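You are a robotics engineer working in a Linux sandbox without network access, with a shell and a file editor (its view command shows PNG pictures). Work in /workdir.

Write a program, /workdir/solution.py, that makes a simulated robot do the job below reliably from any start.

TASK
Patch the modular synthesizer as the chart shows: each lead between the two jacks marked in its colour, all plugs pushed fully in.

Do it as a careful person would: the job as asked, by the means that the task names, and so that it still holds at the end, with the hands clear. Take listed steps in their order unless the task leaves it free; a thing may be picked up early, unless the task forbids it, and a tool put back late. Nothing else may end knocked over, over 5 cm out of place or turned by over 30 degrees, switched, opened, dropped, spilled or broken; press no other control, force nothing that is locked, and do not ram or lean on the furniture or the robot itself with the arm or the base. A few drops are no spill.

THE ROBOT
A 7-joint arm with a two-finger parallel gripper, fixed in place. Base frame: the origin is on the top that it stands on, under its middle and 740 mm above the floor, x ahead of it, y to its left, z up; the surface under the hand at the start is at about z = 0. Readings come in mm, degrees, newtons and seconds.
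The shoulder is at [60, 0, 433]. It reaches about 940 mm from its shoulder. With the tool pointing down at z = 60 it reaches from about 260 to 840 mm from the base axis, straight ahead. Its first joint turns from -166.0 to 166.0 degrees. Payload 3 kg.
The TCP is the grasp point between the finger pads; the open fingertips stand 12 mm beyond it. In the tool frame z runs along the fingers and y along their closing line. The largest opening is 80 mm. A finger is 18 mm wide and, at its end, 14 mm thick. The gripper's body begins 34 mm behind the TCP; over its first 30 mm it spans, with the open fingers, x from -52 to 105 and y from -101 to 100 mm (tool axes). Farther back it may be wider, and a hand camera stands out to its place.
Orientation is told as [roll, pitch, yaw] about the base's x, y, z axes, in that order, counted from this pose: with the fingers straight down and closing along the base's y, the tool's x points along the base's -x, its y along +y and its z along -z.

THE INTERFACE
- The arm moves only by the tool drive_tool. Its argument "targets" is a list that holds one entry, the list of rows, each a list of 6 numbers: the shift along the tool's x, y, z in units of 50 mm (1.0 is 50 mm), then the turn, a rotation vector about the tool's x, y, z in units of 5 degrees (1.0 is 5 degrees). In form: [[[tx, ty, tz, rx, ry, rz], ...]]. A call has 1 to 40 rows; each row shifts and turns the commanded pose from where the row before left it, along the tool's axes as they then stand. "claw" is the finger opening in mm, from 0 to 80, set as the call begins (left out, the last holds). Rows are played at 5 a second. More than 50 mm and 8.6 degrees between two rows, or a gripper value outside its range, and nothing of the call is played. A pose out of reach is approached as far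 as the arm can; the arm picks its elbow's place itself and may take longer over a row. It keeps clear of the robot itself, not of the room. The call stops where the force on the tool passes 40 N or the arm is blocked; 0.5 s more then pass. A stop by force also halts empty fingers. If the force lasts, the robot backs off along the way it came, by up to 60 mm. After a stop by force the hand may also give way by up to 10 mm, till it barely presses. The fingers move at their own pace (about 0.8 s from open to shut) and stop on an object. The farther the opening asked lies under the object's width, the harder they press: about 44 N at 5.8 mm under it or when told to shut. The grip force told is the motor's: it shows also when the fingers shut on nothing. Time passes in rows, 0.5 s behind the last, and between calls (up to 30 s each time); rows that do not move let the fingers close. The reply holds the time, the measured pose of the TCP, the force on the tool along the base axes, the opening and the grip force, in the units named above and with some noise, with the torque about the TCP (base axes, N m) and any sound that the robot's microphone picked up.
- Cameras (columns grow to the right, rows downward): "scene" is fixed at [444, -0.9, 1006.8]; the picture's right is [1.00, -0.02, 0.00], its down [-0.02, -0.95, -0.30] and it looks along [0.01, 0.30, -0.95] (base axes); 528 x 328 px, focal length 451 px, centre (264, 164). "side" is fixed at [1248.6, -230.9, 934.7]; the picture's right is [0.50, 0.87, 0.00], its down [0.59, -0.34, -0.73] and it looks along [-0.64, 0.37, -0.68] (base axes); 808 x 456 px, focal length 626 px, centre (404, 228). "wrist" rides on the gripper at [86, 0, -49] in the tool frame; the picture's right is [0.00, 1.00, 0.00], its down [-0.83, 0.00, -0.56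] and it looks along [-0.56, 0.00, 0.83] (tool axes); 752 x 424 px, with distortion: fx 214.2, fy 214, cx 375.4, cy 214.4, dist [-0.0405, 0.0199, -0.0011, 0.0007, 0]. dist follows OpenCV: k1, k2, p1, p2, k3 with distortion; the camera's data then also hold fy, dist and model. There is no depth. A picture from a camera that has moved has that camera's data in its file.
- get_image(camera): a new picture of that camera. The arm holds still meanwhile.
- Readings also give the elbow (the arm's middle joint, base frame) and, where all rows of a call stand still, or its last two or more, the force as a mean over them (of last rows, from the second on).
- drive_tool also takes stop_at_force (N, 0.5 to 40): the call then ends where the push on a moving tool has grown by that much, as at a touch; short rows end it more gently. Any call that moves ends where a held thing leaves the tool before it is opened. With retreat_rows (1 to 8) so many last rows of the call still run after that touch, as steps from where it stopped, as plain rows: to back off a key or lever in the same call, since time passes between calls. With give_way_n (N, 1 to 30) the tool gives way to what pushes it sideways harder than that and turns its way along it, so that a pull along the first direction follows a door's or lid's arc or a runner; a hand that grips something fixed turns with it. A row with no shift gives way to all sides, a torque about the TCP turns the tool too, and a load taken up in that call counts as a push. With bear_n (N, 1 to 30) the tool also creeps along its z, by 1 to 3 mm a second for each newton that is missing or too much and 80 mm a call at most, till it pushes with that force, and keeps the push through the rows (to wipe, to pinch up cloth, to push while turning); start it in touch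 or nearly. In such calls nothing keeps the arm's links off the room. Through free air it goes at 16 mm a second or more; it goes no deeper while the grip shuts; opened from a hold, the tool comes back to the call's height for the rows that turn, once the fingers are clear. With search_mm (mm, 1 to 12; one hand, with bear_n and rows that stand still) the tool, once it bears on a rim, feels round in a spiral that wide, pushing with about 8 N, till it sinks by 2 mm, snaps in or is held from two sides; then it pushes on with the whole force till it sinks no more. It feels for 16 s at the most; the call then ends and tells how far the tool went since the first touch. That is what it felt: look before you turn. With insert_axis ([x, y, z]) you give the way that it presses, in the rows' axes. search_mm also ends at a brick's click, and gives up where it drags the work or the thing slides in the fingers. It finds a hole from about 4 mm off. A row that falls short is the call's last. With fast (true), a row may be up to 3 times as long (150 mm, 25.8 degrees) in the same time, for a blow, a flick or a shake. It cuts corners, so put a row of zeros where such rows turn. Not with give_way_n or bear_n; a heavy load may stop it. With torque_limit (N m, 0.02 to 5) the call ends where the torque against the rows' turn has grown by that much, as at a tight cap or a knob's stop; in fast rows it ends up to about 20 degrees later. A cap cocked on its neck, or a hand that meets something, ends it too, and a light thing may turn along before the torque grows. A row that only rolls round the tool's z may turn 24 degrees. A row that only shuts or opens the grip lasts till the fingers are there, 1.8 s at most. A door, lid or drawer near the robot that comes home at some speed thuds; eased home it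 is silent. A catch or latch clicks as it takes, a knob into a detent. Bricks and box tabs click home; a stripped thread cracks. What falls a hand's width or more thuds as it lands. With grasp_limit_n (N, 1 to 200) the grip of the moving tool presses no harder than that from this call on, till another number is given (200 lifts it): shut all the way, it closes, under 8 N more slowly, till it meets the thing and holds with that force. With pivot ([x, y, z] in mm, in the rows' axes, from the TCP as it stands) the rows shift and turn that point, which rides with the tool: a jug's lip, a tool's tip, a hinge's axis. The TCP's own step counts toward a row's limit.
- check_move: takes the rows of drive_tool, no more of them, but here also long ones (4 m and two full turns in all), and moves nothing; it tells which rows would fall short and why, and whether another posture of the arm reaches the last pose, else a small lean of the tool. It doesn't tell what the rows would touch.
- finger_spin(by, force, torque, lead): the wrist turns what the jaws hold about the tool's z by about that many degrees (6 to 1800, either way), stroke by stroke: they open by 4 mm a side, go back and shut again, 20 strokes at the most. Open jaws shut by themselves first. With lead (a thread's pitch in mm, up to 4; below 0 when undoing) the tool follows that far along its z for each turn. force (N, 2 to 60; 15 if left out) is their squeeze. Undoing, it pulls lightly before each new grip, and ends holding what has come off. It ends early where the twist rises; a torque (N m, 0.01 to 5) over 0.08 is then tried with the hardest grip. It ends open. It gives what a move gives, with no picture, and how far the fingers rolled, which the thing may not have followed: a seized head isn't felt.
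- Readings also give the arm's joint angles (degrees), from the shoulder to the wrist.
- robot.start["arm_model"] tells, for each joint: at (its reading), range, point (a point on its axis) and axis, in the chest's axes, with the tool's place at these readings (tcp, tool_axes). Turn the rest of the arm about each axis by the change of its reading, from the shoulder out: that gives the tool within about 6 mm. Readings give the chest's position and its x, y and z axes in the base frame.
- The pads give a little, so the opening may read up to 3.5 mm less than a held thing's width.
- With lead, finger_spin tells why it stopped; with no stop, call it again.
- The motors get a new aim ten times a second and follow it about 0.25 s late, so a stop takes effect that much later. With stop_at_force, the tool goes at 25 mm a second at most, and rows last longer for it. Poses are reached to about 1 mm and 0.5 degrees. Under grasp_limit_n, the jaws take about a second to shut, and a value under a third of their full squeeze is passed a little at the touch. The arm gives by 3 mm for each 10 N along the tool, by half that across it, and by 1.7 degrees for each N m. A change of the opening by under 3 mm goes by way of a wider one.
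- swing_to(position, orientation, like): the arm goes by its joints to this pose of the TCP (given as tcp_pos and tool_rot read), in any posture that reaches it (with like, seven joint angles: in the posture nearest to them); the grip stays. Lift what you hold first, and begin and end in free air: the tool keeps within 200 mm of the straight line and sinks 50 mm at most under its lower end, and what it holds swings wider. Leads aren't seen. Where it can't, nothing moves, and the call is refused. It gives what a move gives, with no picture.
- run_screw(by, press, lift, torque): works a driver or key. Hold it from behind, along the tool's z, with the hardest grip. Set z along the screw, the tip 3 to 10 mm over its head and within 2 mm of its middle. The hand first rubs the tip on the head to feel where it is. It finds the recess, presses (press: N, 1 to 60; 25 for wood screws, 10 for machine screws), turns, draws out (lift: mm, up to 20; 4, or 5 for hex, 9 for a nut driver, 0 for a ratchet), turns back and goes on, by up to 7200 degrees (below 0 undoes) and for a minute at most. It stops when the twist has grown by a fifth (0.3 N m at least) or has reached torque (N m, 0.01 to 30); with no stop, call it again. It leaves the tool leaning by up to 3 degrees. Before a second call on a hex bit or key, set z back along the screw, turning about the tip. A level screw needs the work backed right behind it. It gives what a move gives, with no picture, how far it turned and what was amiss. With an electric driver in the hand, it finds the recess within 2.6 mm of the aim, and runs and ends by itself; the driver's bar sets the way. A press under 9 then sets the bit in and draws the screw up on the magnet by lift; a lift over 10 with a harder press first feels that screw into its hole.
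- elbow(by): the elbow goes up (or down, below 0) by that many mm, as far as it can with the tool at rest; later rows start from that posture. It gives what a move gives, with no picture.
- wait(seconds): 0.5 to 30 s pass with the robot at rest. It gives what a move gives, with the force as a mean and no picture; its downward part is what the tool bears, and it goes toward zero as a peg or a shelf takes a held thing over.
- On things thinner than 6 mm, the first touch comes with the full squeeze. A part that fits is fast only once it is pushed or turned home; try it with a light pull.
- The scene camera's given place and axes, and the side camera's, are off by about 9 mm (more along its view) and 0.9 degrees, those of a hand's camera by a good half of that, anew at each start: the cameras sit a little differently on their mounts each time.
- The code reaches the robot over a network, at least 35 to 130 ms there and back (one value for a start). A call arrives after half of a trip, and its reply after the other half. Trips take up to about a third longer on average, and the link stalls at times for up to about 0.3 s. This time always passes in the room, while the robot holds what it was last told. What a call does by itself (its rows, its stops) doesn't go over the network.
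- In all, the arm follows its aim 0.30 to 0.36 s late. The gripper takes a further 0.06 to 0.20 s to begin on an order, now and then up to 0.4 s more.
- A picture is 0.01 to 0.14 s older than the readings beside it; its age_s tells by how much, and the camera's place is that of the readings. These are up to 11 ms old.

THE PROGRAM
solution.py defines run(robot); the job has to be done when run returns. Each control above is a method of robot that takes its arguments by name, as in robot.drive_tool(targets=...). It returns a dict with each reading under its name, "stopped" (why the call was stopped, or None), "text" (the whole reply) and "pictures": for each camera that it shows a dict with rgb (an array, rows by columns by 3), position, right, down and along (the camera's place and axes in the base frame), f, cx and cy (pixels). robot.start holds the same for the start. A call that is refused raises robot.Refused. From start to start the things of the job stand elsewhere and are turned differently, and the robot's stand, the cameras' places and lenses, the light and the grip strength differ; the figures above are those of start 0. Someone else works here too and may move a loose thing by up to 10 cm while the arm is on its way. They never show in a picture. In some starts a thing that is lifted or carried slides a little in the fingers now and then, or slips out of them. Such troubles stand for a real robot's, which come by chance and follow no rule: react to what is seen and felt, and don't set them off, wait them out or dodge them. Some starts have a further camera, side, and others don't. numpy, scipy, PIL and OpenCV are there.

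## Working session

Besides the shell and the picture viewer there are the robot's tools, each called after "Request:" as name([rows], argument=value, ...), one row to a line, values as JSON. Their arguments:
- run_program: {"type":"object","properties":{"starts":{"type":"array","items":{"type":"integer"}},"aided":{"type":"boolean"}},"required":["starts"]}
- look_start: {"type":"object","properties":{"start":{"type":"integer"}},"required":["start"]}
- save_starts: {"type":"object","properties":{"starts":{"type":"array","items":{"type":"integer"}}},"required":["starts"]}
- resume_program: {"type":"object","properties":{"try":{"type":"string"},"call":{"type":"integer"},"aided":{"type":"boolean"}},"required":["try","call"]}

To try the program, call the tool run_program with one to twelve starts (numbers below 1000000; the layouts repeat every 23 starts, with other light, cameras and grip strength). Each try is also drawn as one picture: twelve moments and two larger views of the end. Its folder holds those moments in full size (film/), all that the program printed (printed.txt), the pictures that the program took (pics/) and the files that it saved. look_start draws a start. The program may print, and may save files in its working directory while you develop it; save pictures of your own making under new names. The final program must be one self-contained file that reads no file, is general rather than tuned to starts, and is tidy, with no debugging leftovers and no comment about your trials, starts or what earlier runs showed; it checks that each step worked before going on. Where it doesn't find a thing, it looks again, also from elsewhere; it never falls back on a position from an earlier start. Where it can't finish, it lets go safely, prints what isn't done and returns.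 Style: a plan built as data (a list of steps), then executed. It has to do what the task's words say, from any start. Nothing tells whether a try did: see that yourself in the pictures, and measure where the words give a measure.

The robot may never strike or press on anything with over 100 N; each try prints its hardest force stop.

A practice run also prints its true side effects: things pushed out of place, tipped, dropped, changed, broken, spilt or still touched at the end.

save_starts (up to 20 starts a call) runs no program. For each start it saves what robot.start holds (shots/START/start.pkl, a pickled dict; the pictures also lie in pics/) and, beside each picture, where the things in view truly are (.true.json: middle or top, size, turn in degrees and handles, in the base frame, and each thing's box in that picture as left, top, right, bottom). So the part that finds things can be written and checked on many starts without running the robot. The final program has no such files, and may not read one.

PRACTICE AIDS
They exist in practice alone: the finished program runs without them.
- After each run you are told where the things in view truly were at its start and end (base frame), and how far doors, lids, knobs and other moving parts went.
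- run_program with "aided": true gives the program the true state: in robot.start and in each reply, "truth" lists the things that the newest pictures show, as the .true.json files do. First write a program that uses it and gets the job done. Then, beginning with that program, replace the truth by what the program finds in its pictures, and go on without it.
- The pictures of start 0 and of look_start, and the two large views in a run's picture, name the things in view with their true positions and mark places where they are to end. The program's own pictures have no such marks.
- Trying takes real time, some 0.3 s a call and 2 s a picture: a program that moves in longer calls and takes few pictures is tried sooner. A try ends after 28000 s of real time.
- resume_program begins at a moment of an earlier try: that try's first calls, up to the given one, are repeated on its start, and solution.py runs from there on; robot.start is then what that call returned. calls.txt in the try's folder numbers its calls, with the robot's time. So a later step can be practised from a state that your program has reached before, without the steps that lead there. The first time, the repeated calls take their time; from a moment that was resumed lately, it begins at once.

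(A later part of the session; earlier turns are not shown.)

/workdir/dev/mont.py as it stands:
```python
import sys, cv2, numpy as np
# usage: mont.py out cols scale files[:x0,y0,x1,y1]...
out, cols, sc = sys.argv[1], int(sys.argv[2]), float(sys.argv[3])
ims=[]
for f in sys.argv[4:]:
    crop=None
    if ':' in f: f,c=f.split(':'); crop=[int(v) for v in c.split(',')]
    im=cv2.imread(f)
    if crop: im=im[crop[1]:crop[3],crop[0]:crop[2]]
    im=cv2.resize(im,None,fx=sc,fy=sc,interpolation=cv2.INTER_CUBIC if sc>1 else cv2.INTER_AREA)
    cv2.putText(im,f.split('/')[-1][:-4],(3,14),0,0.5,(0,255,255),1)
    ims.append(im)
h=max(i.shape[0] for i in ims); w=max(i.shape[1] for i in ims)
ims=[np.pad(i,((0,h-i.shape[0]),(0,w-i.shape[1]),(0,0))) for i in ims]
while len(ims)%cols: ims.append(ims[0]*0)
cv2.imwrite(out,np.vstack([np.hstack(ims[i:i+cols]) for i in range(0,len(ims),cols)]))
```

```bash
cd /workdir; cat src/j_leads.py src/g_room.py src/f_map.py
```

```text
# ---------------------------------------------------------------- carrying a lead

HOIST_Z = 580.0                     # height at which a lead hangs clear of everything
TOUCH_DOWN_Z = CORD_LENGTH + 60     # height at which its lower plug is about to touch the table


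def way_out(hand, catch):
    """Poses that draw the held cord up at the case's edge, so as not to drag the case, and off a corner.

    The tool leans so that the held plug points upward, if the arm's reach allows it.
    """
    def cost(poses):
        upward = (poses[0].tilt - grasp.pose.tilt) * (-1 if grasp.flip else 1)
        cramp = lack(min(pose.stretch for pose in poses), (290, 225)).sum() + 2 * bench.overreach(poses[-1])
        turning = 0.1 * abs(poses[0].heading - hand.pose.heading) + np.ptp([pose.heading for pose in poses])
        return cramp + turning + (lack(upward, 45) if grasp.plug else 0.2 * abs(upward))

    bench, grasp = hand.bench, hand.holding
    foot = bench.synth.to_base(catch.spot + 14 * catch.outward)
    along_edge = np.sign(catch.spot) * np.eye(3)[abs(catch.outward[:2]).argmin()] @ bench.synth.axes
    lowest = np.clip(length(level(grasp.pose.at) - foot), min(hand.pose.at[2], 300), 300)
    points = [level(foot, z) + min(20 + z - lowest, catch.past_corner) * along_edge for z in np.arange(lowest, 480, 5.0)]
    turns = product((hand.pose.heading, azimuth(foot) + 180), (0, -15, 20, 35, 45, 55))
    for poses in sorted(([aimed(point, *turn) for point in points] for turn in turns), key=cost):
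        poses = [bench.raised_clear(pose.eased(225, 705), 10, 4) for pose in line(hand.pose, poses[0], 5) + poses]
        if hand.reaches(poses):
            note('  pull at', catch.spot.round(), 'from z %.0f, %.0f %.0f past %.0f' % (lowest, poses[-1].heading - hand.pose.heading, poses[-1].tilt, catch.past_corner))  #D
            return poses
    raise Trouble("there is no room to draw the cord out")


def draw_out(hand, catch, slack, patience=2.5):
    """Draws the held cord from under the case stroke by stroke, easing off by `slack` whenever it is taut.

    If it stays taut then, the case hangs on it: it is let down and put back, and False is returned.
    Once the sideways pulls add up to `patience`, it goes on straight up from where they point to.
    """
    def is_taut_at(index):
        nonlocal now
        way = np.sign(index - now)
        if way and not hand.follow([poses[step] for step in range(now + way, index + way, way)], rest=3, stop_at_force=25):
            raise Trouble(f"the cord did not come out from under the case ({hand.stopped})")
        now = index
        FORCES.append('%.0f:%.0f' % (hand.pose.at[2], length(hand.force)) + ('/%.1f' % length(hand.force[:2])) * int(length(hand.force) > 2.5))  #D
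        return length(hand.force) > 2.5

    poses, now, sideways = [hand.pose] + way_out(hand, catch), 0, 0.0
    for top in filter(is_taut_at, np.linspace(0, len(poses) - 1, len(poses) // 7 + 1).astype(int)[1:]):
        felt = hand.bench.catch_along(hand.pose.at, hand.force)
        sideways += max(length(hand.force[:2]) - 1.2, 0)
        if is_taut_at(max(top - slack // 5, 0)):
            is_taut_at(0)
            hand.set_down()
            return False
        if sideways > patience:
            return draw_out(hand, felt, slack, 2 * patience)
    return True


def hoist(hand):
    """Lifts the held lead till all of it hangs free."""
    bench = hand.bench
    if hand.pose.at[2] < 280:
        middle = np.vstack([bench.table.lead(hand.holding.colour), hand.pose.at]).mean(0)
        hand.travel(bench.raised_clear(Pose(level(middle, 300), hand.pose.heading, 0).eased(), 10, 20), height=130)
    hand.travel(Pose(level(hand.pose.at, HOIST_Z), hand.pose.heading, 0).eased())
    hand.untwist()


def lower_along(hand, track, last):
    """Lowers a hanging lead onto a track, ending in the pose `last`; False if the arm cannot."""
    heights = np.linspace(TOUCH_DOWN_Z, last.at[2], len(track))
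    poses = [replace(last, at=level(point, z)).eased() for point, z in zip(track, heights)]
    top = replace(last, at=level(track[0], HOIST_Z)).eased()
    if not (hand.bench.is_clear(poses, 10, 5) and hand.can_reach(10, top, *poses)):
        return False
    hand.travel(top)
    if not (hand.go(poses[0].shifted(30 * UP), 20, rest=5) and hand.follow(poses)):
        raise Trouble(f"the lead could not be lowered ({hand.stopped})")
    hand.bench.table.expect(hand.holding.colour, track)
    return True


def lay_out(hand):
    """Lifts the held lead clear and lays it out in the open. Returns the place."""
    colour = hand.holding.colour
    track = hand.bench.track_for(colour)
    hoist(hand)
    for turn in (0, -30, 30, -60, 60, -90, 90):
        last = aimed(level(track[-1], 45), heading_of(track[-1] - track[-5]) + hand.holding.flip + turn, 0)
        if hand.bench.clearance(last.shifted(-32 * UP), 22) > 5 and lower_along(hand, track, last):
            hand.set_down()
            hand.bench.tried.append((colour, track[-1]))
            return track[len(track) // 3:].mean(0)
    raise Trouble("there is no room to lay the lead out")


def trail_toward(hand, jack):
    """Lifts the held lead clear and lets its other plug down in the open before a jack. Returns the place."""
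    bench = hand.bench
    track = bench.track_from(hand.holding.colour, jack, 305)[:5:-1]
    track += np.outer(np.linspace(0, 1, len(track)) ** 2, level(bench.jack(jack)) + 90 * toward(bench.front) - track[-1])
    hoist(hand)
    for turn in (0, -30, -60):
        if lower_along(hand, track, aimed(level(track[-1], 210), bench.front + turn, 0)):
            return track[4]
    raise Trouble("there is no room to let the other plug down")


def stretch_out(hand):
    """Draws the held end of a half plugged lead away from its jack, and puts it down. Returns the place."""
    bench, grasp = hand.bench, hand.holding
    jack = bench.anchor(grasp.colour)
    track = bench.track_from(grasp.colour, jack, 320)
    outward = heading_of(track[-1] - track[-2])
    bench.tried.append((grasp.colour, track[-1]))
    hand.untwist()
    for turn, tilt in product((0, -30, 30, -60, 60), (grasp.pose.tilt, 0, 25)):
        last = aimed(level(track[-1 if grasp.plug else -5], 35), outward + grasp.flip + turn, tilt)
        midway = bench.raised_clear(replace(last, at=level(track[11], 90)), 10, 15).eased()
        if (last.bend > LEAST_BEND and bench.clearance(last.shifted(-20 * UP), 22) > 5
                and hand.can_reach(10, midway, *curve(midway, last), height=90)):
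            hand.travel(midway, height=90)
            if not hand.follow(curve(midway, last, 5), stop_at_force=2.5):
                note('  taut', length(hand.pose.at - last.at), hand.force)  #D
                hand.go(hand.pose.shifted(-30 * toward(outward)), 10)
            hand.set_down()
            return track[-4]
    raise Trouble("there is no room to put the plug down")


def find_stroke(hand, colour):
    """Where the shut fingertips can come down behind a lead, and the stroke that drags it toward the open."""
    bench = hand.bench
    points = bench.table.lead(colour)
    points = points[np.unique(points // 9, axis=0, return_index=True)[1]]
    gaps = bench.off_case(points)
    for point in points[abs(gaps - 0.8 * gaps.max(initial=0)).argsort()[:40]]:
        way = toward(heading_of(bench.open_place - point))
        for aside, tilt, heading in product((0, 8, -8), (0, 25, 40, 49), range(0, 360, 8)):
            start = Grasp(colour, fingertips_at(point - 17 * way + aside * np.cross(UP, way), 0, heading, tilt), 0, heading)
            if hand.is_open(start, 35, [start.pose.shifted(distance * way) for distance in (25, 50, 75, 100)]):
                note('  RAKE', bench.synth.from_base(start.pose.at).round(), aside, tilt, wrapped(heading - bench.front))  #D
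                return start, 100 * way
    return None


def rake(hand, start, stroke):
    hand.come_down(start)
    hand.go(hand.pose.shifted(1.2 * UP))
    hand.go(hand.pose.shifted(stroke), 4, stop_at_force=16)
    film(hand); note('  raked', length(hand.pose.at - start.pose.at), hand.stopped, hand.force)  #D
    hand.go(hand.pose.shifted(45 * UP), 20)


def lack(amount, wanted):
    return np.maximum(np.subtract(wanted, amount), 0)


def arcs(headings, bends, spans):
    """Level arcs from the origin, as 21 points each, that start with these headings and bend by so much."""
    steps = toward(headings[:, None] + np.outer(bends, np.linspace(0, 1, 20))) * np.reshape(spans, (-1, 1, 1)) / 20
    return np.insert(steps.cumsum(1), 0, 0, axis=1)


@dataclass(frozen=True, eq=False)
class Catch:
    """The spot, in the synthesizer's frame, at which a cord runs under the case."""
    spot: np.ndarray
    past_corner: float = 0.0        # how far along the edge the cord is best drawn, for it to slip off a corner
    may_jam: bool = False           # beside the corner's cheek

    @property
    def outward(self):
        beyond = level(self.spot - np.clip(self.spot, -CASE_CORNER + 1, CASE_CORNER - 1))
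        return beyond / length(beyond)


class Bench:
    """What is known of the workplace, and what follows from it for the hand."""

    def __init__(self):
        self.synth = self.chart = self.table = None
        self.patch = {}             # colour: the two jacks that the chart marks
        self.plugged = set()        # jacks that hold their plug
        self.snapped = set()        # jacks in which the plug has been heard to snap home
        self.tried = []             # colour and place of each plug that has been put down

    def update(self):
        self.solids = [self.synth.to_base(part) for part in CASE] + [STAND]
        if self.chart:
            self.solids.append(self.chart.to_base(BOARD))
        self.solids += [self.jack(jack) + STANDING_PLUG for jack in self.plugged]
        self.cloud = np.vstack(self.solids + [self.synth.to_base(KNOBS), POST, self.table.clutter])
        self.obstacles, self.footprints = cKDTree(self.cloud), cKDTree(self.cloud[:, :2])

    def jack(self, jack):
        return PANEL.to_base(self.synth, JACKS[jack])

    def open_jacks(self, colour):
        return [jack for jack in self.patch[colour] if jack not in self.plugged]

    def anchor(self, colour):
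        """The jack that holds an end of this lead, or None."""
        return next((jack for jack in self.patch[colour] if jack in self.plugged), None)

    @property
    def front(self):
        return self.synth.yaw - 90

    @property
    def open_place(self):
        return self.synth.to_base((100, -220, 0))

    def off_case(self, points):
        """Distance of points from the case, seen from above."""
        return length(np.maximum(abs(self.synth.from_base(points)) - CASE_CORNER, 0)[..., :2])

    def floor(self, point):
        return PANEL_Z if self.off_case(point) == 0 else 0.0

    def shows(self, picture, points):
        """Whether the picture shows all these points on the table or on the panel."""
        solids = self.solids[len(CASE):] if points[0, 2] > PANEL_Z else self.solids
        return np.all(picture.sample(picture.outside(solids), points))

    def clearance(self, pose, opening):
        """Least distance of the hand from anything but the table and the loose leads."""
        points = (self.cloud - pose.at) @ pose.axes
        wrist = self.obstacles.query(pose.wrist)[0].min() - WRIST_RADIUS
        points = points[(abs(points - (30, 0, -140)) < (110, 130, 180)).all(1)]
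        boxes = hand_boxes(opening)[:, None]
        gaps = np.maximum(boxes[..., ::2] - points, points - boxes[..., 1::2])
        return (length(np.maximum(gaps, 0)) + np.minimum(gaps.max(2), 0)).min(initial=min(wrist, 28))

    def is_clear(self, poses, opening, margin):
        return all(self.clearance(pose, opening) > margin for pose in poses)

    def raised_clear(self, pose, opening, margin):
        """This pose, lifted until the hand has room."""
        while self.clearance(pose, opening) < margin and pose.at[2] < 500:
            pose = pose.shifted(5 * UP)
        return pose

    def overreach(self, pose):
        """How far the hand and the wrist get behind the chart, where there may be a wall."""
        balls = np.vstack([pose.wrist, pose.at, pose.to_base(CAMERA_IN_TOOL)])
        return max(self.chart.from_base(balls)[:, 1].max(), 0) if self.chart else 0

    def catch(self, colour, start):
        """Where a wholly loose lead, followed from `start` on, runs under the case; None if it nowhere does."""
        points, distances = self.table.along_lead(colour, start)
        points = points[np.minimum(distances, 1000 + length(points - start)).argsort()]
        gaps, last_joined = self.off_case(points), np.isfinite(distances).sum() - 1
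        touching = 1 + np.flatnonzero(((gaps > 0) & (gaps < 7))[1:])
        if self.anchor(colour) is not None or not len(touching):
            return None
        index = touching[np.cumprod(length(np.diff(points[touching], axis=0)) < 12).sum()]
        if 0 < last_joined < index and 0 < gaps[last_joined] < 30:
            index = last_joined
        before = points[abs(length(points[:index] - points[index]) - 40).argmin()]
        cuts_corner = self.off_case(points[index] + 65 * toward(heading_of(points[index] - before))) > 0
        spot = np.clip(self.synth.from_base(points[index]), -CASE_CORNER - 6, CASE_CORNER + 6)
        to_corner = length((abs(spot) - CASE_CORNER)[:2])
        return Catch(spot, 60 + to_corner, not cuts_corner) if to_corner < (32 if cuts_corner else 18) else Catch(spot)

    def catch_along(self, start, pull):
        """Where on the case's sides a taut cord runs to, from the way it pulls at `start`."""
        sides = surface((-158, 158, -75, 75, 0, PANEL_Z))
        sides = sides[sides[:, 2] < PANEL_Z]
        ways = self.synth.to_base(sides) - start
        return Catch(level(sides[(ways @ pull / length(ways)).argmax()]))

    def other_leads(self, colour):
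        loose = [other for other in range(len(COLOURS)) if other != colour]
        return cKDTree(np.vstack([self.table.lead(other)[::5] for other in loose] + [SHOULDER]))

    def litter(self, grasp):
        """Area of the leads under and between the open fingers, but for the piece they are to take."""
        pose, half = grasp.pose, grasp.opening / 2 + 15
        x, y = np.meshgrid(np.arange(-11, 13), np.arange(-half, half + 0.5))
        spots = level(pose.at) + np.outer(x, toward(pose.heading)) + np.outer(y, toward(pose.heading + 90))
        covered = np.array([self.table.at(self.table.cover[..., colour], spots) > 0.5 for colour in range(len(COLOURS))])
        if grasp.opening:
            covered[grasp.colour] &= abs((spots - pose.at) @ toward(grasp.heading + 90)) > 8.5
        return covered.sum()

    def awkwardness(self, spots, ways, colour, short=20):
        """How hard a plug would be to pick up at these places, or up to so far short of them; 0 is best."""
        likely = spots - np.multiply.outer(np.linspace(0, short, 4), ways)
        costs = (lack(self.footprints.query(spots[:, :2])[0], 130) + 2 * lack(self.table.at(self.table.inland, spots), 70)
                 + lack(self.footprints.query((spots - 90 * ways)[:, :2])[0], 80)
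                 + 2 * lack(self.other_leads(colour).query(likely)[0].min(0), 40 + short / 3))
        costs += sum(lack(length(spots - place), 70) for tried, place in self.tried if tried == colour and short > 20)
        for turn in (-25, 25):
            along = (Rotation.from_euler("z", turn, degrees=True).apply(ways) - UP) / np.sqrt(2)
            stretch, bend = posture(spots + 15 * UP, along)
            room = self.obstacles.query(wrist_balls(likely[2] - 20 * ways + 15 * UP, along))[0].min(0) - WRIST_RADIUS
            costs += 0.5 * (lack(stretch, 255) + lack(670, stretch) + lack(room, 10)) + lack(bend, LEAST_BEND + 5)
        return costs

    def track_from(self, colour, jack, longest):
        """The arc from a jack to the best place for the loose plug of the lead in it."""
        turns, bends, spans = np.array(list(product(range(-90, 91, 6), (0, -45, 45, -90, 90), range(longest, 199, -20)))).T
        tracks = level(self.jack(jack)) + arcs(self.front + turns, bends, spans)
        costs = (self.awkwardness(tracks[:, -1], toward(self.front + turns + 0.8 * bends), colour, 100)
                 + 0.4 * (longest - spans) + 0.1 * abs(turns) + 0.25 * abs(bends))
        k = costs.argmin(); note('  spot', self.synth.from_base(tracks[k, -1])[:2].round(), turns[k], bends[k], spans[k], 'cost %.0f' % costs.min())  #D
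        return tracks[costs.argmin()]

    def track_for(self, colour):
        """The arc on the table along which a hanging lead is best laid out."""
        headings, bends = np.array(list(product(range(0, 360, 20), (-170, -110, -55, 0, 55, 110, 170)))).T
        shapes = arcs(headings, bends, CORD_LENGTH + 20)
        ends = self.synth.to_base([(x, y, 0) for x in range(-200, 321, 40) for y in range(-330, -179, 30)])
        tracks = np.vstack(ends[:, None, None] + shapes - shapes[:, -1:])
        some, ways = tracks[:, ::2], tracks[:, -1] - tracks[:, -5]
        costs = (2 * lack(self.table.at(self.table.inland, some), 70) + 2 * lack(self.off_case(some), 90)
                 + lack(length((some - SHOULDER)[..., :2]), 300) + lack(700, length((some - SHOULDER)[..., :2]))).max(1)
        best = costs.argsort()[:600]
        costs = (costs[best] + self.awkwardness(tracks[best, -1], ways[best] / length(ways[best])[:, None], colour, 50)
                 + 2 * lack(self.footprints.query(some[best, :, :2])[0], 70).max(1)
                 + lack(self.other_leads(colour).query(some[best])[0], 60).mean(1))
        note('  track', self.synth.from_base(tracks[best[costs.argmin()]][::10])[:, :2].round().tolist(), 'cost %.0f' % costs.min())  #D
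        return tracks[best[costs.argmin()]]


# ---------------------------------------------------------------- the table and what is on it

def surface(box, spacing=6):
    """Points on the top and the sides of a box."""
    ticks = [np.linspace(low, high, int((high - low) / spacing) + 2) for low, high in np.reshape(box, (3, 2))]
    points = np.stack(np.meshgrid(*ticks), -1).reshape(-1, 3)
    return points[np.isin(points[:, 0], box[:2]) | np.isin(points[:, 1], box[2:4]) | (points[:, 2] == box[5])]


CASE = [surface((-141, 141, -69.5, 69.5, 0, PANEL_Z)),
        surface((-154, -141, -74, 74, 0, PANEL_Z)), surface((141, 154, -74, 74, 0, PANEL_Z))]
CASE_CORNER = np.array([154.0, 71.0, PANEL_Z])
KNOBS = surface((-131, 131, 37, 53, PANEL_Z, 68))
STAND = surface((-195, 145, -120, 220, 70, 100), 8)         # the plate that the robot is bolted to
POST = surface((-180, -110, 135, 205, 100, 700), 20)
STANDING_PLUG = np.vstack([surface((-4, 4, -4, 4, 0, 25), 8), surface((-2, 2, -2, 2, 25, 35), 8)])
BOARD = np.array([[x, -98 + 0.577 * z, z] for x in np.linspace(-210, 210, 36) for z in np.linspace(0, 265, 26)])


class TableMap:
    """The table from above, a cell to the millimetre, with the share of each cell that each lead covers."""
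    LOW, HIGH = np.array([-560, -440]), np.array([600, 320])

    def __init__(self, frame):
        self.frame = frame
        columns, rows = np.meshgrid(*(np.arange(size) for size in self.HIGH - self.LOW))
        self.points = self.point_of(np.dstack([rows, columns]))
        self.cover = np.zeros(rows.shape + (len(COLOURS),), np.float32)
        self.inland = np.zeros(rows.shape)
        self.clutter = np.zeros((0, 3))

    def point_of(self, cells):
        return self.frame.to_base(np.insert(cells[..., ::-1] + self.LOW, 2, 0, axis=-1))

    def at(self, layer, points):
        cells = self.frame.from_base(points)[..., 1::-1] - self.LOW[::-1]
        return ndimage.map_coordinates(layer, np.moveaxis(np.atleast_2d(cells), -1, 0), order=1)

    def add_leads(self, pictures, synth, solids):
        """Draws the leads anew wherever the pictures show the table or the panel; broad patches are no leads."""
        on_synth = (abs(synth.from_base(self.points)[..., :2]) < (152, 68)).all(2)
        points = self.points + np.where(on_synth, PANEL_Z + 3.5, 3.5)[..., None] * UP
        total, weights = np.zeros_like(self.cover), np.zeros(on_synth.shape, np.float32)
        for picture in pictures:
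            beside_solids = cv2.erode(picture.outside(solids), np.ones((3, 3)))
            values, shows = picture.sample(np.dstack([picture.cover, beside_solids]), points)
            sight = picture.eye - points
            weight = (200 * sight[..., 2] / length(sight) ** 2) ** 6 * shows * (on_synth | (values[..., -1] > 0.9))
            total += weight[..., None] * values[..., :-1]
            weights += weight
        seen = weights > 3e-4
        cover = total / np.maximum(weights, 3e-4)[..., None]
        broad = cv2.dilate(cv2.erode(cv2.GaussianBlur(cover, None, 2), np.ones((25, 25))), np.ones((41, 41)))
        self.cover[seen] = (cover * (cover > 2.2 * broad))[seen]

    def expect(self, colour, track):
        """Draws a lead along the track where it has been put, until pictures show better."""
        layer = np.zeros(self.inland.shape, np.float32)
        cv2.polylines(layer, [(self.frame.from_base(track)[:, :2] - self.LOW).astype(np.int32)], False, 1, 4)
        self.cover[..., colour] = layer

    def add_clutter(self, pictures, solids):
        """Finds how far the table goes, and the room that other things on it take up."""
        voxels = self.points[::8, ::8, None] + np.arange(4, 170, 12)[:, None] * UP
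        views, solid, plain = np.zeros((3,) + voxels.shape[:3])
        for picture in pictures:
            thick = cv2.morphologyEx(picture.saturation, cv2.MORPH_OPEN, np.ones((11, 11)))
            beside_solids = cv2.erode(picture.outside(solids), np.ones((9, 9)))
            values, shows = picture.sample(np.dstack([thick, beside_solids]), voxels)
            shows &= values[..., 1] > 0.9
            views += shows
            solid += shows & (values[..., 0] > 0.18)
            plain += shows & (values[..., 0] < 0.11)
        grey = plain[..., 0] > 0.8 * np.maximum(views[..., 0], 2)
        labels, count = ndimage.label(ndimage.binary_opening(grey, iterations=3))
        if not count:
            raise Trouble("the table is not to be seen")
        table = ndimage.binary_fill_holes(labels == 1 + np.bincount(labels.ravel())[1:].argmax())
        self.inland = 8 * np.kron(ndimage.distance_transform_edt(np.pad(table, 1))[1:-1, 1:-1], np.ones((8, 8)))
        behind_edge = table.astype(np.uint8)
        behind_edge[len(table) // 2:] = 1
        cv2.fillConvexPoly(behind_edge, cv2.convexHull(cv2.findNonZero(behind_edge)), 1)
        taken = np.cumprod((views > 0) & (solid == views), 2) * cv2.erode(behind_edge, np.ones((7, 7)))[..., None] > 0
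        self.clutter = voxels[taken & ndimage.binary_opening(taken[..., 1], np.ones((3, 3)))[..., None]] + 8 * UP

    def lead(self, colour):
        """Points that a lead covers."""
        layer = self.cover[..., colour]
        labels, count = ndimage.label(layer > 0.3, np.ones((3, 3)))
        return self.point_of(np.argwhere(np.bincount(labels[layer > 0.58], minlength=count + 1)[labels] > 20))

    def plugs(self, colour):
        """Rough places of the plugs of one colour, the likeliest first."""
        layer = self.cover[..., colour]
        thick = np.argwhere(cv2.GaussianBlur(layer, None, 3)[::2, ::2] > 0.6) * 2
        if not len(thick):
            return []
        middles = self.point_of(thick[::len(thick) // 1000 + 1])
        ways = np.array([toward(heading) for heading in range(0, 360, 8)])

        def mean(along, across):
            spots = [step * ways + side * np.cross(UP, ways) for step in along for side in across]
            return self.at(layer, middles[:, None, None] + np.array(spots)).mean(1)

        scores = (mean((-9, -4, 1, 6, 10), (-3.2, 0, 3.2)) - 0.7 * mean((15, 18, 22), (-3, 0, 3))
                  - 0.7 * mean((-9, 0, 9), (-7.5, 7.5)) + 0.3 * mean((-16, -20, -24), (0,))
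                  - 0.3 * mean((-20, -24), (-5, 5)))
        plugs = []
        while scores.max() > 0.7 and len(plugs) < 5:
            middle, way = np.unravel_index(scores.argmax(), scores.shape)
            plugs.append(Plug(middles[middle] + ways[way] * BODY_LENGTH / 2, ways[way]))
            apart = middles - middles[middle]
            scores[(abs(apart @ ways[way]) < 25) & (length(np.cross(apart, ways[way])) < 8)] = 0
        return plugs

    def cord(self, colour, spacing=12):
        """Places where one cord runs alone and fairly straight, each with its heading."""
        points = self.lead(colour)
        places = []
        for point in points[np.unique(points // spacing, axis=0, return_index=True)[1]]:
            point = points[length(points - point) < 8].mean(0)
            spread, axes = np.linalg.eigh(np.cov(points[length(points - point) < 13, :2].T, bias=True))
            if spread[0] < 5.5 and spread[1] > 42:
                places.append((point, heading_of(axes[:, 1])))
        return places

    def overlap(self, upper, lower):
        """How much of the one lead lies across a break in the other."""
        points = self.lead(upper)
        ways = np.array([toward(heading) for heading in range(0, 180, 10)])
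        around = points[:, None, None] + np.multiply.outer([-12, -8, 8, 12], ways)
        return int((self.at(self.cover[..., lower], around).min(1).max(1, initial=0) > 0.4).sum())

    def along_lead(self, colour, start):
        """Points of a lead, and how far along the cord each is from `start`."""
        points = np.vstack([level(start), np.unique(np.rint(self.lead(colour) / 3), axis=0) * 3])
        tree = cKDTree(points)
        return points, dijkstra(tree.sparse_distance_matrix(tree, 17), indices=0)
```

```bash
cd /workdir; cat src/i_eyes.py src/dbg.py; cat dev/lg.sh dev/sum.sh; ls; ls runs 2>/dev/null | tail -15
```

```text
# ---------------------------------------------------------------- looking

class Eyes:
    """Takes pictures with the wrist camera, and notes on the bench what they show."""

    def __init__(self, hand):
        self.hand, self.bench = hand, hand.bench
        self.mount = np.zeros(9)
        self.pictures = []          # the latest pictures of the table

    def snap(self):
        reply = self.hand.robot.get_image(camera="wrist")
        keep(self, reply)  #D
        return Picture(reply["pictures"]["wrist"], self.hand.opening, self.mount)

    def look(self, views):
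        """Pictures from those views that can be reached; each is the camera's place, a heading and a tilt."""
        pictures = []
        for eye, heading, tilt in views:
            pose = aimed(eye, heading, tilt, CAMERA_IN_TOOL).eased()
            try:
                self.hand.travel(self.bench.raised_clear(pose, 80, 25).eased(), 80, 170)
            except Trouble as trouble:  #D
                note('  view skipped', eye, trouble); continue  #D
            except Trouble:
                continue
            pictures.append(self.snap())
        if not pictures:
            raise Trouble("no view can be reached")
        return pictures

    def look_at(self, frame, views):
        """Pictures from views that are given in a thing's own frame."""
        return self.look([(frame.to_base(eye), frame.yaw + heading, tilt) for eye, heading, tilt in views])

    def look_down(self, eyes):
        """Takes new pictures of the table. Returns whether they show the synthesizer."""
        self.pictures = self.look([(eye, azimuth(eye) + 180, 28) for eye in eyes])
        return self.follow_synth(self.pictures, 3.5)

    def find_synth(self):
        """Looks round from high up until the synthesizer shows."""
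        hand, bench = self.hand, self.bench
        hand.follow(curve(hand.pose, Pose(level(hand.pose.at, 400), hand.pose.heading, 0).eased()))
        for angle in sorted((25, -40), key=lambda angle: abs(angle - azimuth(hand.pose.at))) + [0, -75, 60, 100, -110]:
            hand.follow(curve(hand.pose, aimed(level(SHOULDER, 400) + 400 * toward(angle), angle + 180, 20)), rest=1)
            synth = locate_face(PANEL, [self.snap()], (12, 6))
            if synth:
                bench.synth, bench.table = synth, TableMap(synth)
                bench.update()
                return
        raise Lost("the synthesizer is not to be seen")

    def find_chart(self):
        for aside in (0, 120, -120):
            self.pictures = self.look_at(self.bench.synth, [((aside, -110, 340), -90, -28)])
            self.bench.chart = locate_face(DRAWING, self.pictures, (12, 6))
            if self.bench.chart:
                self.bench.update()
                return
        raise Trouble("the chart is not to be seen")

    def calibrate(self):
        """Measures the panel and the camera's mount together, from views all round."""
        bench = self.bench
        for height in (210, 250, 230):
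            pictures = self.look_at(bench.synth, [((0, -150, height), -90, -10), ((20, -40, height), -5, 30),
                                                  ((0, -40, height + 100), -100, 25), ((-20, -40, height), -185, 30)])
            synth, mount = fit_face(PANEL, bench.synth, pictures, self.mount, (14, 8, 4, 2))
            note('calibrate', synth and np.array([synth.x, synth.y, synth.yaw]), mount, '%.2f' % SHARE[0])  #D
            if synth:
                bench.synth, self.mount = synth, mount
                bench.update()
                return
            self.find_synth()
        raise Trouble("the panel could not be measured")

    def read_chart(self):
        """Notes which jacks bear a dot of which colour in the chart's drawing."""
        bench, picture = self.bench, self.pictures[0]
        dots = JACKS[:, None] + np.array(list(product((-2, 0, 2), repeat=2)))
        for aside in (80, -80, 0):
            picture.correct(self.mount)
            bench.chart = locate_face(DRAWING, [picture]) or bench.chart
            bench.update()
            cover, shows = picture.sample(picture.cover, DRAWING.to_base(bench.chart, dots))
            marks = (cover * shows[..., None]).mean(1) > 0.5
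            if (marks.sum(0) == 2).all():
                bench.patch = {colour: np.flatnonzero(marked).tolist() for colour, marked in enumerate(marks.T)}
                note('patch', bench.patch)  #D
                return
            picture, = self.look_at(bench.chart, [((aside, -310, 320), -90, -25)])
        raise Trouble("the chart could not be read")

    def follow_synth(self, pictures, tolerance):
        """Notes where the synthesizer is if it has moved by over the tolerance; False if the pictures don't tell."""
        bench = self.bench
        synth = fit_face(PANEL, bench.synth, pictures, reaches=(6, 2))[0] or locate_face(PANEL, pictures)
        if synth and length(PANEL.to_base(synth, JACKS) - PANEL.to_base(bench.synth, JACKS)).max() > tolerance:
            note('  synth moved', np.array([synth.x - bench.synth.x, synth.y - bench.synth.y, synth.yaw - bench.synth.yaw]), '%.2f' % SHARE[0])  #D
            bench.synth = synth
            bench.update()
        return synth is not None

    def check_synth(self):
        """Looks whether the synthesizer has been moved."""
        for eye in ((30, -130, 350), (130, -60, 420), (-80, -60, 420), (0, -60, 270), (60, -200, 300)):
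            if self.look_down([self.bench.synth.to_base(eye)]):
                return
        raise Lost("the synthesizer is not to be seen")

    def jacks_in(self, picture):
        """Where the jacks are for the arm in its present posture, or None if the picture doesn't tell."""
        synth = self.follow_synth([picture], 3) and fit_face(PANEL, self.bench.synth, [picture], None, (6, 2, 2), 3)[0]
        note('  local' if synth else '  NO local', synth and PANEL.to_base(synth, JACKS[3]) - self.bench.jack(3), '%.2f' % SHARE[0])  #D
        return PANEL.to_base(synth, JACKS) if synth else None

    def survey(self):
        """Maps the whole table anew."""
        bench = self.bench
        self.look_down(bench.synth.to_base([(-240, -110, 330), (-230, 60, 370), (230, 60, 370), (300, -150, 330),
                                            (0, -210, 330)]))
        bench.table = TableMap(bench.synth)
        bench.table.add_leads(self.pictures, bench.synth, bench.solids)
        bench.table.add_clutter(self.pictures, bench.solids)
        bench.update()

    @staticmethod
    def measure_plug(pictures, colour, guess):
        plug, match = fit_plug(pictures, colour, guess, np.diag([3, 3, 1.5]), [10 * UP, 6 * toward(guess.heading + 90)])
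        return plug.settled() if match > 0.79 else None

    def loose_plugs(self, colour):
        """The lead's loose plugs that the latest pictures show."""
        bench, plugs = self.bench, []
        anchor = bench.anchor(colour)
        for rough in sorted(bench.table.plugs(colour), key=lambda plug: bench.floor(plug.behind(12))):
            floor = bench.floor(rough.behind(12))
            guess = Plug(level(rough.shoulder, floor + BODY_RADIUS), rough.way)
            pictures = [picture for picture in self.pictures if bench.shows(picture, guess.behind([2, 22]))]
            pictures.sort(key=lambda picture: length(picture.eye - guess.shoulder))
            plug = pictures and self.measure_plug(pictures[:2], colour, guess)
            if plug and not (floor and anchor is not None and length(plug.behind(12) - bench.jack(anchor)) < 60):
                plugs.append(plug)
        return plugs[:len(bench.open_jacks(colour))]

    def find_plugs(self, colour, near):
        """The lead's loose plugs: looks near a place first, and over the whole table if that fails."""
        bench = self.bench
        if near is not None:
            self.look_down([level(near, 300) + aside * toward(azimuth(near) + 90) for aside in (-55, 55)])
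            bench.table.cover[..., colour] = 0
            bench.table.add_leads(self.pictures, bench.synth, bench.solids)
            plugs = self.loose_plugs(colour)
            if plugs and not bench.floor(plugs[0].behind(12)):
                return plugs
        note('  full survey')  #D
        self.survey()
        return self.loose_plugs(colour)

    def close_look(self, colour, grasp):
        """The plug as two near pictures show it."""
        pictures = []
        for aside in (40, -40):
            pose = grasp.pose.shifted(75 * UP + aside * grasp.pose.axes[:, 1]).eased(230, 700)
            self.hand.travel(self.bench.raised_clear(pose, 50, 10), 50, 0 if pictures else 150)
            pictures.append(self.snap())
        plug = self.measure_plug(pictures, colour, grasp.plug)
        if plug is None:
            raise Trouble("the plug is no longer where it was")
        compare(self, colour, plug, 'close')  #D
        return plug

    def plug_in_hand(self, picture, colour, held):
        """How the plug sits in the fingers now, in tool axes."""
        pose = self.hand.pose
        guess, across = held.in_base(pose), pose.axes[:, 1]
        plug, match = fit_plug([picture], colour, guess, [4 * guess.way, 0.3 * across], [0.5 * np.cross(guess.way, across)])
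        note('  in hand: match %.2f' % match, 'tip moved', (plug.behind(-15) - guess.behind(-15)) @ np.array([guess.way, across]).T, self.hand.opening)  #D
        compare(self, colour, plug, 'held')  #D
        if match < 0.6 or self.hand.opening < 5:
            raise Trouble("the plug has shifted in the fingers")
        return plug.in_tool(pose)

    @staticmethod
    def gap_at(picture, colour, place):
        """How far a plug stands off the jack at this place; NaN if the picture shows no plug there."""
        plug, match = fit_plug([picture], colour, Plug(place, -UP), [3 * UP, picture.axes[:, 0]], [])
        gap = plug.shoulder[2] - place[2]
        note('  gap/match %.1f/%.2f' % (gap, match))  #D
        return gap if match > 0.6 and gap > -2 else np.nan


import builtins, pickle, time
def note(*a):
    with open('log.txt', 'a') as f: builtins.print(*a, file=f)
np.set_printoptions(precision=1, suppress=True, linewidth=200)
SHARE=[0]; KEPT=[]; TRUTH=[]; NF=[0]
def keep(s, reply):
    TRUTH[:] = reply.get('truth') or []
def clock(s): return 't=%.0f' % s.hand.clock+' call=%d'%CALLS[0]
def film(s):
    if 'side' in s.robot.start['pictures']: s.robot.get_image(camera='side')
def compare(s, colour, plug, tag):
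    T=[t for t in TRUTH if t['name']==COLOURS[colour]+' plug']
    if not T: return
    t=min(T,key=lambda t:length(t['centre']-plug.behind(10)))
    note('    [%s] est-true'%tag, plug.behind(10)-t['centre'], 'tilt est %.1f true'%(90+plug.pitch), t['tilt'])
def draw(s, plugs):
    M=s.bench.table; RGB=np.array([[0,220,255],[255,90,40],[30,30,255],[60,200,0]])
    im=np.ascontiguousarray(np.where(M.inland[::2,::2,None]>0,120,60)*(1-M.cover[::2,::2].sum(2,keepdims=True).clip(0,1))+M.cover[::2,::2]@RGB)
    px=lambda p: tuple(((M.frame.from_base(p)[:2]-M.LOW)/2).astype(int))
    for p in s.bench.cloud[::7]: cv2.circle(im,px(p),0,(0,0,0),-1)
    for q in plugs: cv2.line(im,px(q.shoulder),px(q.behind(-20)),(255,255,255),2)
    NF[0]+=1; cv2.imwrite('map%02d.png'%NF[0],im[::-1].clip(0,255).astype(np.uint8)); return 'map%02d'%NF[0]
FORCES=[]; STATE=[]; CALLS=[0]; TROUBLES=[0]; LIMIT=14
class Abort(Exception): pass
def troubled(s, trouble):
    note('  TROUBLE', trouble, s.hand.joints, clock(s)); film(s.hand); TROUBLES[0]+=1
    if TROUBLES[0]>=LIMIT: raise Abort()
class Counting:
    def __init__(s, robot): s.r=robot; s.start=robot.start; s.Refused=robot.Refused
    def __getattr__(s, name):
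        def call(**k):
            CALLS[0]+=1; reply=getattr(s.r,name)(**k)
            if reply.get('heard'): note('   heard', reply['heard'], 'call', CALLS[0])
            if 'force' in str(reply.get('stopped')) and 'as was asked' not in str(reply.get('stopped')): note('   FORCE STOP', CALLS[0], str(reply['stopped'])[:90], {a:b for a,b in k.items() if a!='targets'})
            if reply.get('clock',0)>2600: raise Abort()
            return reply
        return call
_run=run
def run(robot):
    try: _run(Counting(robot))
    except Abort: note('ABORTED')
    finally:
        s=STATE[0]; pickle.dump(dict(mount=s.eyes.mount,synth=(s.bench.synth.x,s.bench.synth.y,s.bench.synth.yaw)),open('state.pkl','wb')); note('END',sorted(s.bench.plugged),clock(s),'cpu %.0f'%time.process_time())
#!/bin/bash
# brief log
grep -v 'est-true\|taken at.*width [789]\|in hand: match 0.[89]\|in hand: match 1\|peck 0.0 0.0.*depth \([789]\|10\)\|push.*snap\|gap/match\|^  local\|^  spot\|^  track\|^  untw\|^   ->\|^== plug\|^  side\|^patch\|^calib\|^== [cfrm][ieh]\|^== [pts][aeh]\|^== free' /workdir/runs/$1/log.txt | sed -E 's/\[(-?[0-9.]+, ){6}-?[0-9.]+\]//; s/ +/ /g; s/, /,/g; s/ litter 6//; s/call=/c/; s/\. / /g' | cut -c1-${2:-130}
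#!/bin/bash
cd /workdir; date
for d in runs/$1_*; do echo -n "--- ${d#runs/*_start} "; grep -o 'snaps.*' $d/log.txt | tr '\n' ' '; echo "relays $(grep -c '^  grasp' $d/log.txt) pecks $(grep -c peck $d/log.txt) refused $(grep -c 'SWING ref' $d/log.txt) combs $(grep -c 'comb' $d/log.txt) rakes $(grep -c RAKE $d/log.txt)"
grep -E 'TROUBLE|FORCE|heard [pt]|FAILED|AGAIN|UNPLUG|ABORT' $d/log.txt | sed -E 's/\[(-?[0-9.]+, ){6}-?[0-9.]+\]//; s/ +/ /g; s/stopped in row [0-9]+: the force on the tool passed its limit at 40 N \(the readings are from//; s/; the commanded pose is now the measured one//' | cut -c1-140
python3 - $d/log.txt <<'PY'
import sys,numpy as np
m=[np.array(l.split('[')[1].split(']')[0].split(),float) for l in open(sys.argv[1]) if 'synth moved' in l]
if m and np.hypot(*sum(m)[:2])>8: print(' moved',sum(m).round(1))
PY
done
__pycache__
data
dev
old
pics
runs
shots
solution.py
src
start0
v
026_start56
026_start57
027_start57
028_start58
028_start59
028_start60
028_start61
028_start62
028_start63
028_start64
028_start65
028_start66
028_start67
028_start68
028_start72
```

```bash
cd /workdir; dev/lg.sh 028_start63 170; ls runs/028_start63; ls runs/028_start63/pics | wc -l
```

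```text
green open [5,7] [([33,-206,5],-17,0),([72,-217,4],-17,0)] t=46 c39 map01
 grasp green plug [ 44 -171 6.] turn 0 tilt 0
 taken at [ 0.1 -0.8 0 ] z 12.3 width 6.2
 pull at [ 68 -72 0.] from z 91,0 45 past 0
 SWING refused [495.1 309.4 579.6] it found no way there; nothing moved
 synth moved [ -7.9 -24 -11.5] 0.64
 forces 93:0 91:0 106:0 139:6/0.4 103:0 176:7/0.6 136:0 216:9/0.8 176:0 250:9/0.9 212:0 291:8/0.5 251:0 328:4/0.1 284:0 359:5/0.7 322:1 401:10/1.3 360:0 436:11/1.0 396:1 
green open [5,7] [([374,-162,4],152,0),([29,-226,5],-105,0)] t=175 c94 map02
yellow open [0,2] [([-114,-183,5],-29,0),([-150,-166,5],-35,0)] t=181 c100 map03
 grasp yellow cord [ 38 -109 -0.] turn 35 tilt 46
 taken at [-0 -0.9 -0.1] z 15.0 width 3.2
 pull at [ 25 -73 -0.] from z 94,133 45 past 0
 forces 95:0 95:0 94:0 128:0 165:0 199:0 234:0 269:0 304:0 340:0 374:0 409:0 445:0 478:0
yellow open [0,2] [([322,-173,6],168,0),([307,-155,6],176,0)] t=269 c141 map04
order [5,7,0,1,4,2,3,6]
green open [5,7] [([29,-242,5],-59,0),([361,-162,4],164,0)] t=275 c147 map05
 heard snap call 173
green open [7] [([51,-226,3],-21,-3)] t=331 c181 map06
 heard snap call 207
yellow open [0,2] [([311,-151,6],170,-5),([324,-178,4],139,-3)] t=381 c215 map07
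 grasp yellow cord [ 227 -230 -0.] turn 0 tilt 0
 taken at [-0.9 -0.1 0 ] z 12.3 width 2.4
yellow open [0,2] [([260,-260,4],85,0),([190,-260,2],77,0)] t=425 c240 map08
 grasp yellow plug [ 246 -259 5.] turn 0 tilt 0
yellow open [0,2] [([327,-163,5],165,-3),([53,-263,6],-105,0)] t=482 c266 map09
 heard snap call 295
blue open [1,4] [([144,-123,5],-42,0),([245,-192,5],-13,0)] t=549 c303 map10
 peck 0.0 0.0 [-0.5 -0.3 -0.3] depth 1.1 [0.3 0.5 1.3]
 peck -1.8 0.0 [ 0.3 -0.6 0.2] depth 7.8 [0.7 1.2 2.4]
 heard snap call 340
blue open [4] [([-14,-203,8],-23,4)] t=622 c348 map11
 heard snap call 375
 full survey
yellow open [2] [] t=692 c398 map12
 TROUBLE the lead cannot be taken anywhere t=698 c400
 full survey
yellow open [2] [] t=755 c427 map13
 RAKE [-566 186 15.] 0 40 111.06549289391802
 TROUBLE the hand met something above the lead t=765 c431
 full survey
yellow open [2] [] t=798 c458 map14
 TROUBLE the lead cannot be taken anywhere t=798 c458
 full survey
yellow open [2] [] t=856 c485 map15
 TROUBLE the lead cannot be taken anywhere t=856 c485
 full survey
yellow open [2] [] t=913 c512 map16
 TROUBLE the lead cannot be taken anywhere t=913 c512
 full survey
yellow open [2] [] t=971 c539 map17
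 TROUBLE the lead cannot be taken anywhere t=971 c539
 full survey
yellow open [2] [] t=1028 c566 map18
 TROUBLE the lead cannot be taken anywhere t=1028 c566
 full survey
yellow open [2] [] t=1085 c593 map19
 RAKE [-568 207 12.] -8 0 143.06549289391802
 TROUBLE the hand met something above the lead t=1096 c597
 full survey
yellow open [2] [] t=1130 c624 map20
 TROUBLE the lead cannot be taken anywhere t=1130 c624
FAILED plug the yellow lead into jack 3 the lead cannot be taken anywhere
red open [3,6] [([-277,19,5],-40,0),([-307,45,5],-41,0)] t=1171 c636 map21
 heard snap call 672
 no way False [280.6 184 100.5] 277 -46 [341.4 -47.8 216.4] 170 28 
red open [6] [([0,-232,7],-23,-5)] t=1250 c684 map22
 heard snap call 709
INSPECT {0: [1.2,1.0,0.5,-0.1],1: [2.0,1.4,0.7,0.1],2: [nan,nan,nan,nan],3: [0.4,0.6,0.1,-0.1],4: [0.8,1.2,0.7,0.3],5: [1.3,1.1,0.6,0.6],6: [1.3,1.4,0.9,0.9],7: [0.7,0.9,
order [2]
 full survey
yellow open [2] [] t=1342 c759 map23
 TROUBLE the lead cannot be taken anywhere t=1342 c759
 full survey
yellow open [2] [] t=1400 c786 map24
 TROUBLE the lead cannot be taken anywhere t=1400 c786
 full survey
yellow open [2] [] t=1457 c813 map25
 TROUBLE the lead cannot be taken anywhere t=1457 c813
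 full survey
yellow open [2] [] t=1515 c840 map26
 TROUBLE the lead cannot be taken anywhere t=1515 c840
 full survey
yellow open [2] [] t=1572 c867 map27
 TROUBLE the lead cannot be taken anywhere t=1572 c867
ABORTED
END t=1572 c868 cpu 652
calls.txt
film
film.png
log.txt
map01.png
map02.png
map03.png
map04.png
map05.png
map06.png
map07.png
map08.png
map09.png
map10.png
map11.png
map12.png
map13.png
map14.png
map15.png
map16.png
map17.png
map18.png
map19.png
map20.png
map21.png
map22.png
map23.png
map24.png
map25.png
map26.png
map27.png
pics
printed.txt
solution.py
state.pkl
394
```

```bash
cd /workdir; tail -42 runs/028_start62/log.txt | cut -c1-220
```

```text
FAILED plug the red lead into jack 7 the arm fell short of a pose
== check the plugs
   no way False [ -81.2 -265.8   88.3] -30 16 [ 154.6 -410.9  161.8] 207 -22 [-163.0, 30.4, 20.4, 163.4, -40.8, -7.6, 105.4]
  view skipped [  67.  -455.1  175. ] there is no clear way to a pose
   no way False [ -81.2 -265.8   88.3] -30 16 [ 153.  -352.8  161.8] 193 -22 [-163.0, 30.4, 20.4, 163.4, -40.8, -7.6, 105.4]
  view skipped [  57.6 -375.6  175. ] there is no clear way to a pose
   no way False [ -81.2 -265.8   88.3] -30 16 [ 151.5 -314.   161.8] 180 -22 [-163.0, 30.4, 20.4, 163.4, -40.8, -7.6, 105.4]
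  view skipped [  48.2 -296.2  175. ] there is no clear way to a pose
   no way False [ -81.2 -265.8   88.3] -30 16 [ 158.2 -322.3  161.8] 172 -22 [-163.0, 30.4, 20.4, 163.4, -40.8, -7.6, 105.4]
  view skipped [  42.3 -246.5  175. ] there is no clear way to a pose
FAILED check the plugs no view can be reached
== patch what is still left
== find the leads
   no way False [ -81.2 -265.8   88.3] -30 16 [ 182.6 -179.7  246.4] 124 28 [-163.0, 30.4, 20.4, 163.4, -40.8, -7.6, 105.4]
  view skipped [118.9 -86.4 330. ] there is no clear way to a pose
   no way False [ -81.2 -265.8   88.3] -30 16 [339.2 -93.  286.4] 162 28 [-163.0, 30.4, 20.4, 163.4, -40.8, -7.6, 105.4]
  view skipped [288.9 -76.3 370. ] there is no clear way to a pose
   no way False [ -81.2 -265.8   88.3] -30 16 [ 368.  -579.8  286.4] 118 28 [-163.0, 30.4, 20.4, 163.4, -40.8, -7.6, 105.4]
  view skipped [ 343.2 -533.1  370. ] there is no clear way to a pose
   no way False [ -81.2 -265.8   88.3] -30 16 [ 147.7 -663.8  246.4] 98 28 [-163.0, 30.4, 20.4, 163.4, -40.8, -7.6, 105.4]
  view skipped [ 142.9 -627.3  330. ] there is no clear way to a pose
   no way False [ -81.2 -265.8   88.3] -30 16 [  46.  -389.4  246.4] 88 28 [-163.0, 30.4, 20.4, 163.4, -40.8, -7.6, 105.4]
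  view skipped [  47.9 -336.5  330. ] there is no clear way to a pose
FAILED find the leads no view can be reached
== see which leads are caught under the case
== choose the order of the jacks
order [2, 1, 4, 3, 6]
== plug the yellow lead into jack 3
   no way False [ -81.2 -265.8   88.3] -30 16 [-111.4 -322.7  216.4] 62 28 [-163.0, 30.4, 20.4, 163.4, -40.8, -7.6, 105.4]
  view skipped [ -86.6 -275.9  300. ] there is no clear way to a pose
   no way False [ -81.2 -265.8   88.3] -30 16 [  11.1 -362.1  216.4] 82 28 [-163.0, 30.4, 20.4, 163.4, -40.8, -7.6, 105.4]
  view skipped [  18.2 -309.6  300. ] there is no clear way to a pose
  TROUBLE no view can be reached [-163.0, 30.4, 20.4, 163.4, -40.8, -7.6, 105.4] t=588 call=389
FAILED plug the yellow lead into jack 3 the arm fell short of a pose
== plug the blue lead into jack 2
   no way False [ -81.2 -265.9   89.5] -30 16 [ 206.1 -633.   216.4] 103 28 [-163.4, 30.3, 20.7, 163.5, -40.8, -7.4, 105.4]
  view skipped [ 194.2 -581.4  300. ] there is no clear way to a pose
   no way False [ -81.2 -265.9   89.5] -30 16 [ 319.8 -595.4  216.4] 114 28 [-163.4, 30.3, 20.7, 163.5, -40.8, -7.4, 105.4]
  view skipped [ 298.7 -546.9  300. ] there is no clear way to a pose
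  TROUBLE no view can be reached [-163.4, 30.3, 20.7, 163.5, -40.8, -7.4, 105.4] t=593 call=394
ABORTED
END [0, 5, 7] t=593 call=395 cpu 23
```

```bash
cd /workdir; python3 dev/mont.py v/a.png 3 1 runs/028_start63/map09.png runs/028_start63/map10.png runs/028_start63/map11.png runs/028_start63/map12.png runs/028_start63/map13.png runs/028_start63/map23.png; cat dev/pf.py; sed -n '/map09/,/map12/p' runs/028_start63/log.txt | cut -c1-160
```

```text
import sys,glob
def pf(run,call,before=1,after=0):
    g=[int(l.split()[0]) for l in open(f'/workdir/runs/{run}/calls.txt') if 'get_image' in l]
    f=sorted([x for x in glob.glob(f'/workdir/runs/{run}/pics/*.png') if '/000_' not in x],key=lambda x:int(x.split('/')[-1].split('_')[0]))
    k=sum(c<=call for c in g); return f[k-before:k+after]
if __name__=='__main__':
    a=sys.argv; print(' '.join(x+(':'+a[5] if len(a)>5 and 'wrist' in x else '') for x in pf(a[1],int(a[2]),int(a[3]),int(a[4]))))
yellow open [0, 2] [([327, -163, 5], 165, -3), ([53, -263, 6], -105, 0)] t=482 call=266 map09
  untwist [601.8  80.4 215.7] [-117.5, -61.7, 111.9, 99.8, 47.9, 89.5, -30.9] 482.2
   -> [-111.8, -59.4, 109.6, 108.3, 52.9, 79.5, -33.5] None 484.5
   -> [5.8, 22.9, 2.6, 120.4, -1.5, 46.2, 1.0] None 488.7
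   -> [8.1, 19.8, 0.4, 127.7, -0.2, 32.6, 0.2] None 489.9
  taken at [ 0.2  0.3 -1.8] z 16.7 width 8.6
  side 60 clear 5.3 bend 17
  local [ 0.1 -1.   0.3] 0.83
  in hand: match 0.93 tip moved [0.3 0.4] 8.6
  peck 0.0 0.0 [ 0.3  0.  -0.1] depth 8.9 [3.  2.7 0.4]
   heard snap call 295
  push depth 15.7 snap [0.2 1.9 0.8] [-35.0, 55.5, 39.8, 160.9, -35.6, 18.6, -111.3]
== plug the blue lead into jack 2
blue open [1, 4] [([144, -123, 5], -42, 0), ([245, -192, 5], -13, 0)] t=549 call=303 map10
  taken at [0.4 0.6 0. ] z 15.2 width 8.4
  spot [ -23. -315.] 36 -45 285 cost 31
  side 40 clear 5.6 bend 7
  local [-0.3 -0.5 -0.2] 0.97
  in hand: match 0.92 tip moved [-0.4 -0.6] 8.5
  peck 0.0 0.0 [-0.5 -0.3 -0.3] depth 1.1 [0.3 0.5 1.3]
  peck -1.8 0.0 [ 0.3 -0.6  0.2] depth 7.8 [0.7 1.2 2.4]
   heard snap call 340
  push depth 17.9 snap [ 0.5  0.  16.5] [-8.6, 38.3, 35.9, 156.9, 72.1, 24.9, -182.9]
== plug the blue lead into jack 5
blue open [4] [([-14, -203, 8], -23, 4)] t=622 call=348 map11
  taken at [-0.2 -0.4 -0.9] z 15.1 width 8.9
  side 0 clear 5.0 bend -16
  local [-0.6 -0.3 -0.4] 0.72
  in hand: match 0.89 tip moved [-1.1 -0.3] 8.9
  peck 0.0 0.0 [-0.6 -0.5 -0.6] depth 7.7 [2.6 0.5 2.7]
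   heard snap call 375
  push depth 16.8 snap [ 2.6 -0.8 17.3] [-39.8, 66.4, 25.9, 155.0, -58.9, -24.3, -64.7]
== plug the yellow lead into jack 3
  full survey
yellow open [2] [] t=692 call=398 map12
```

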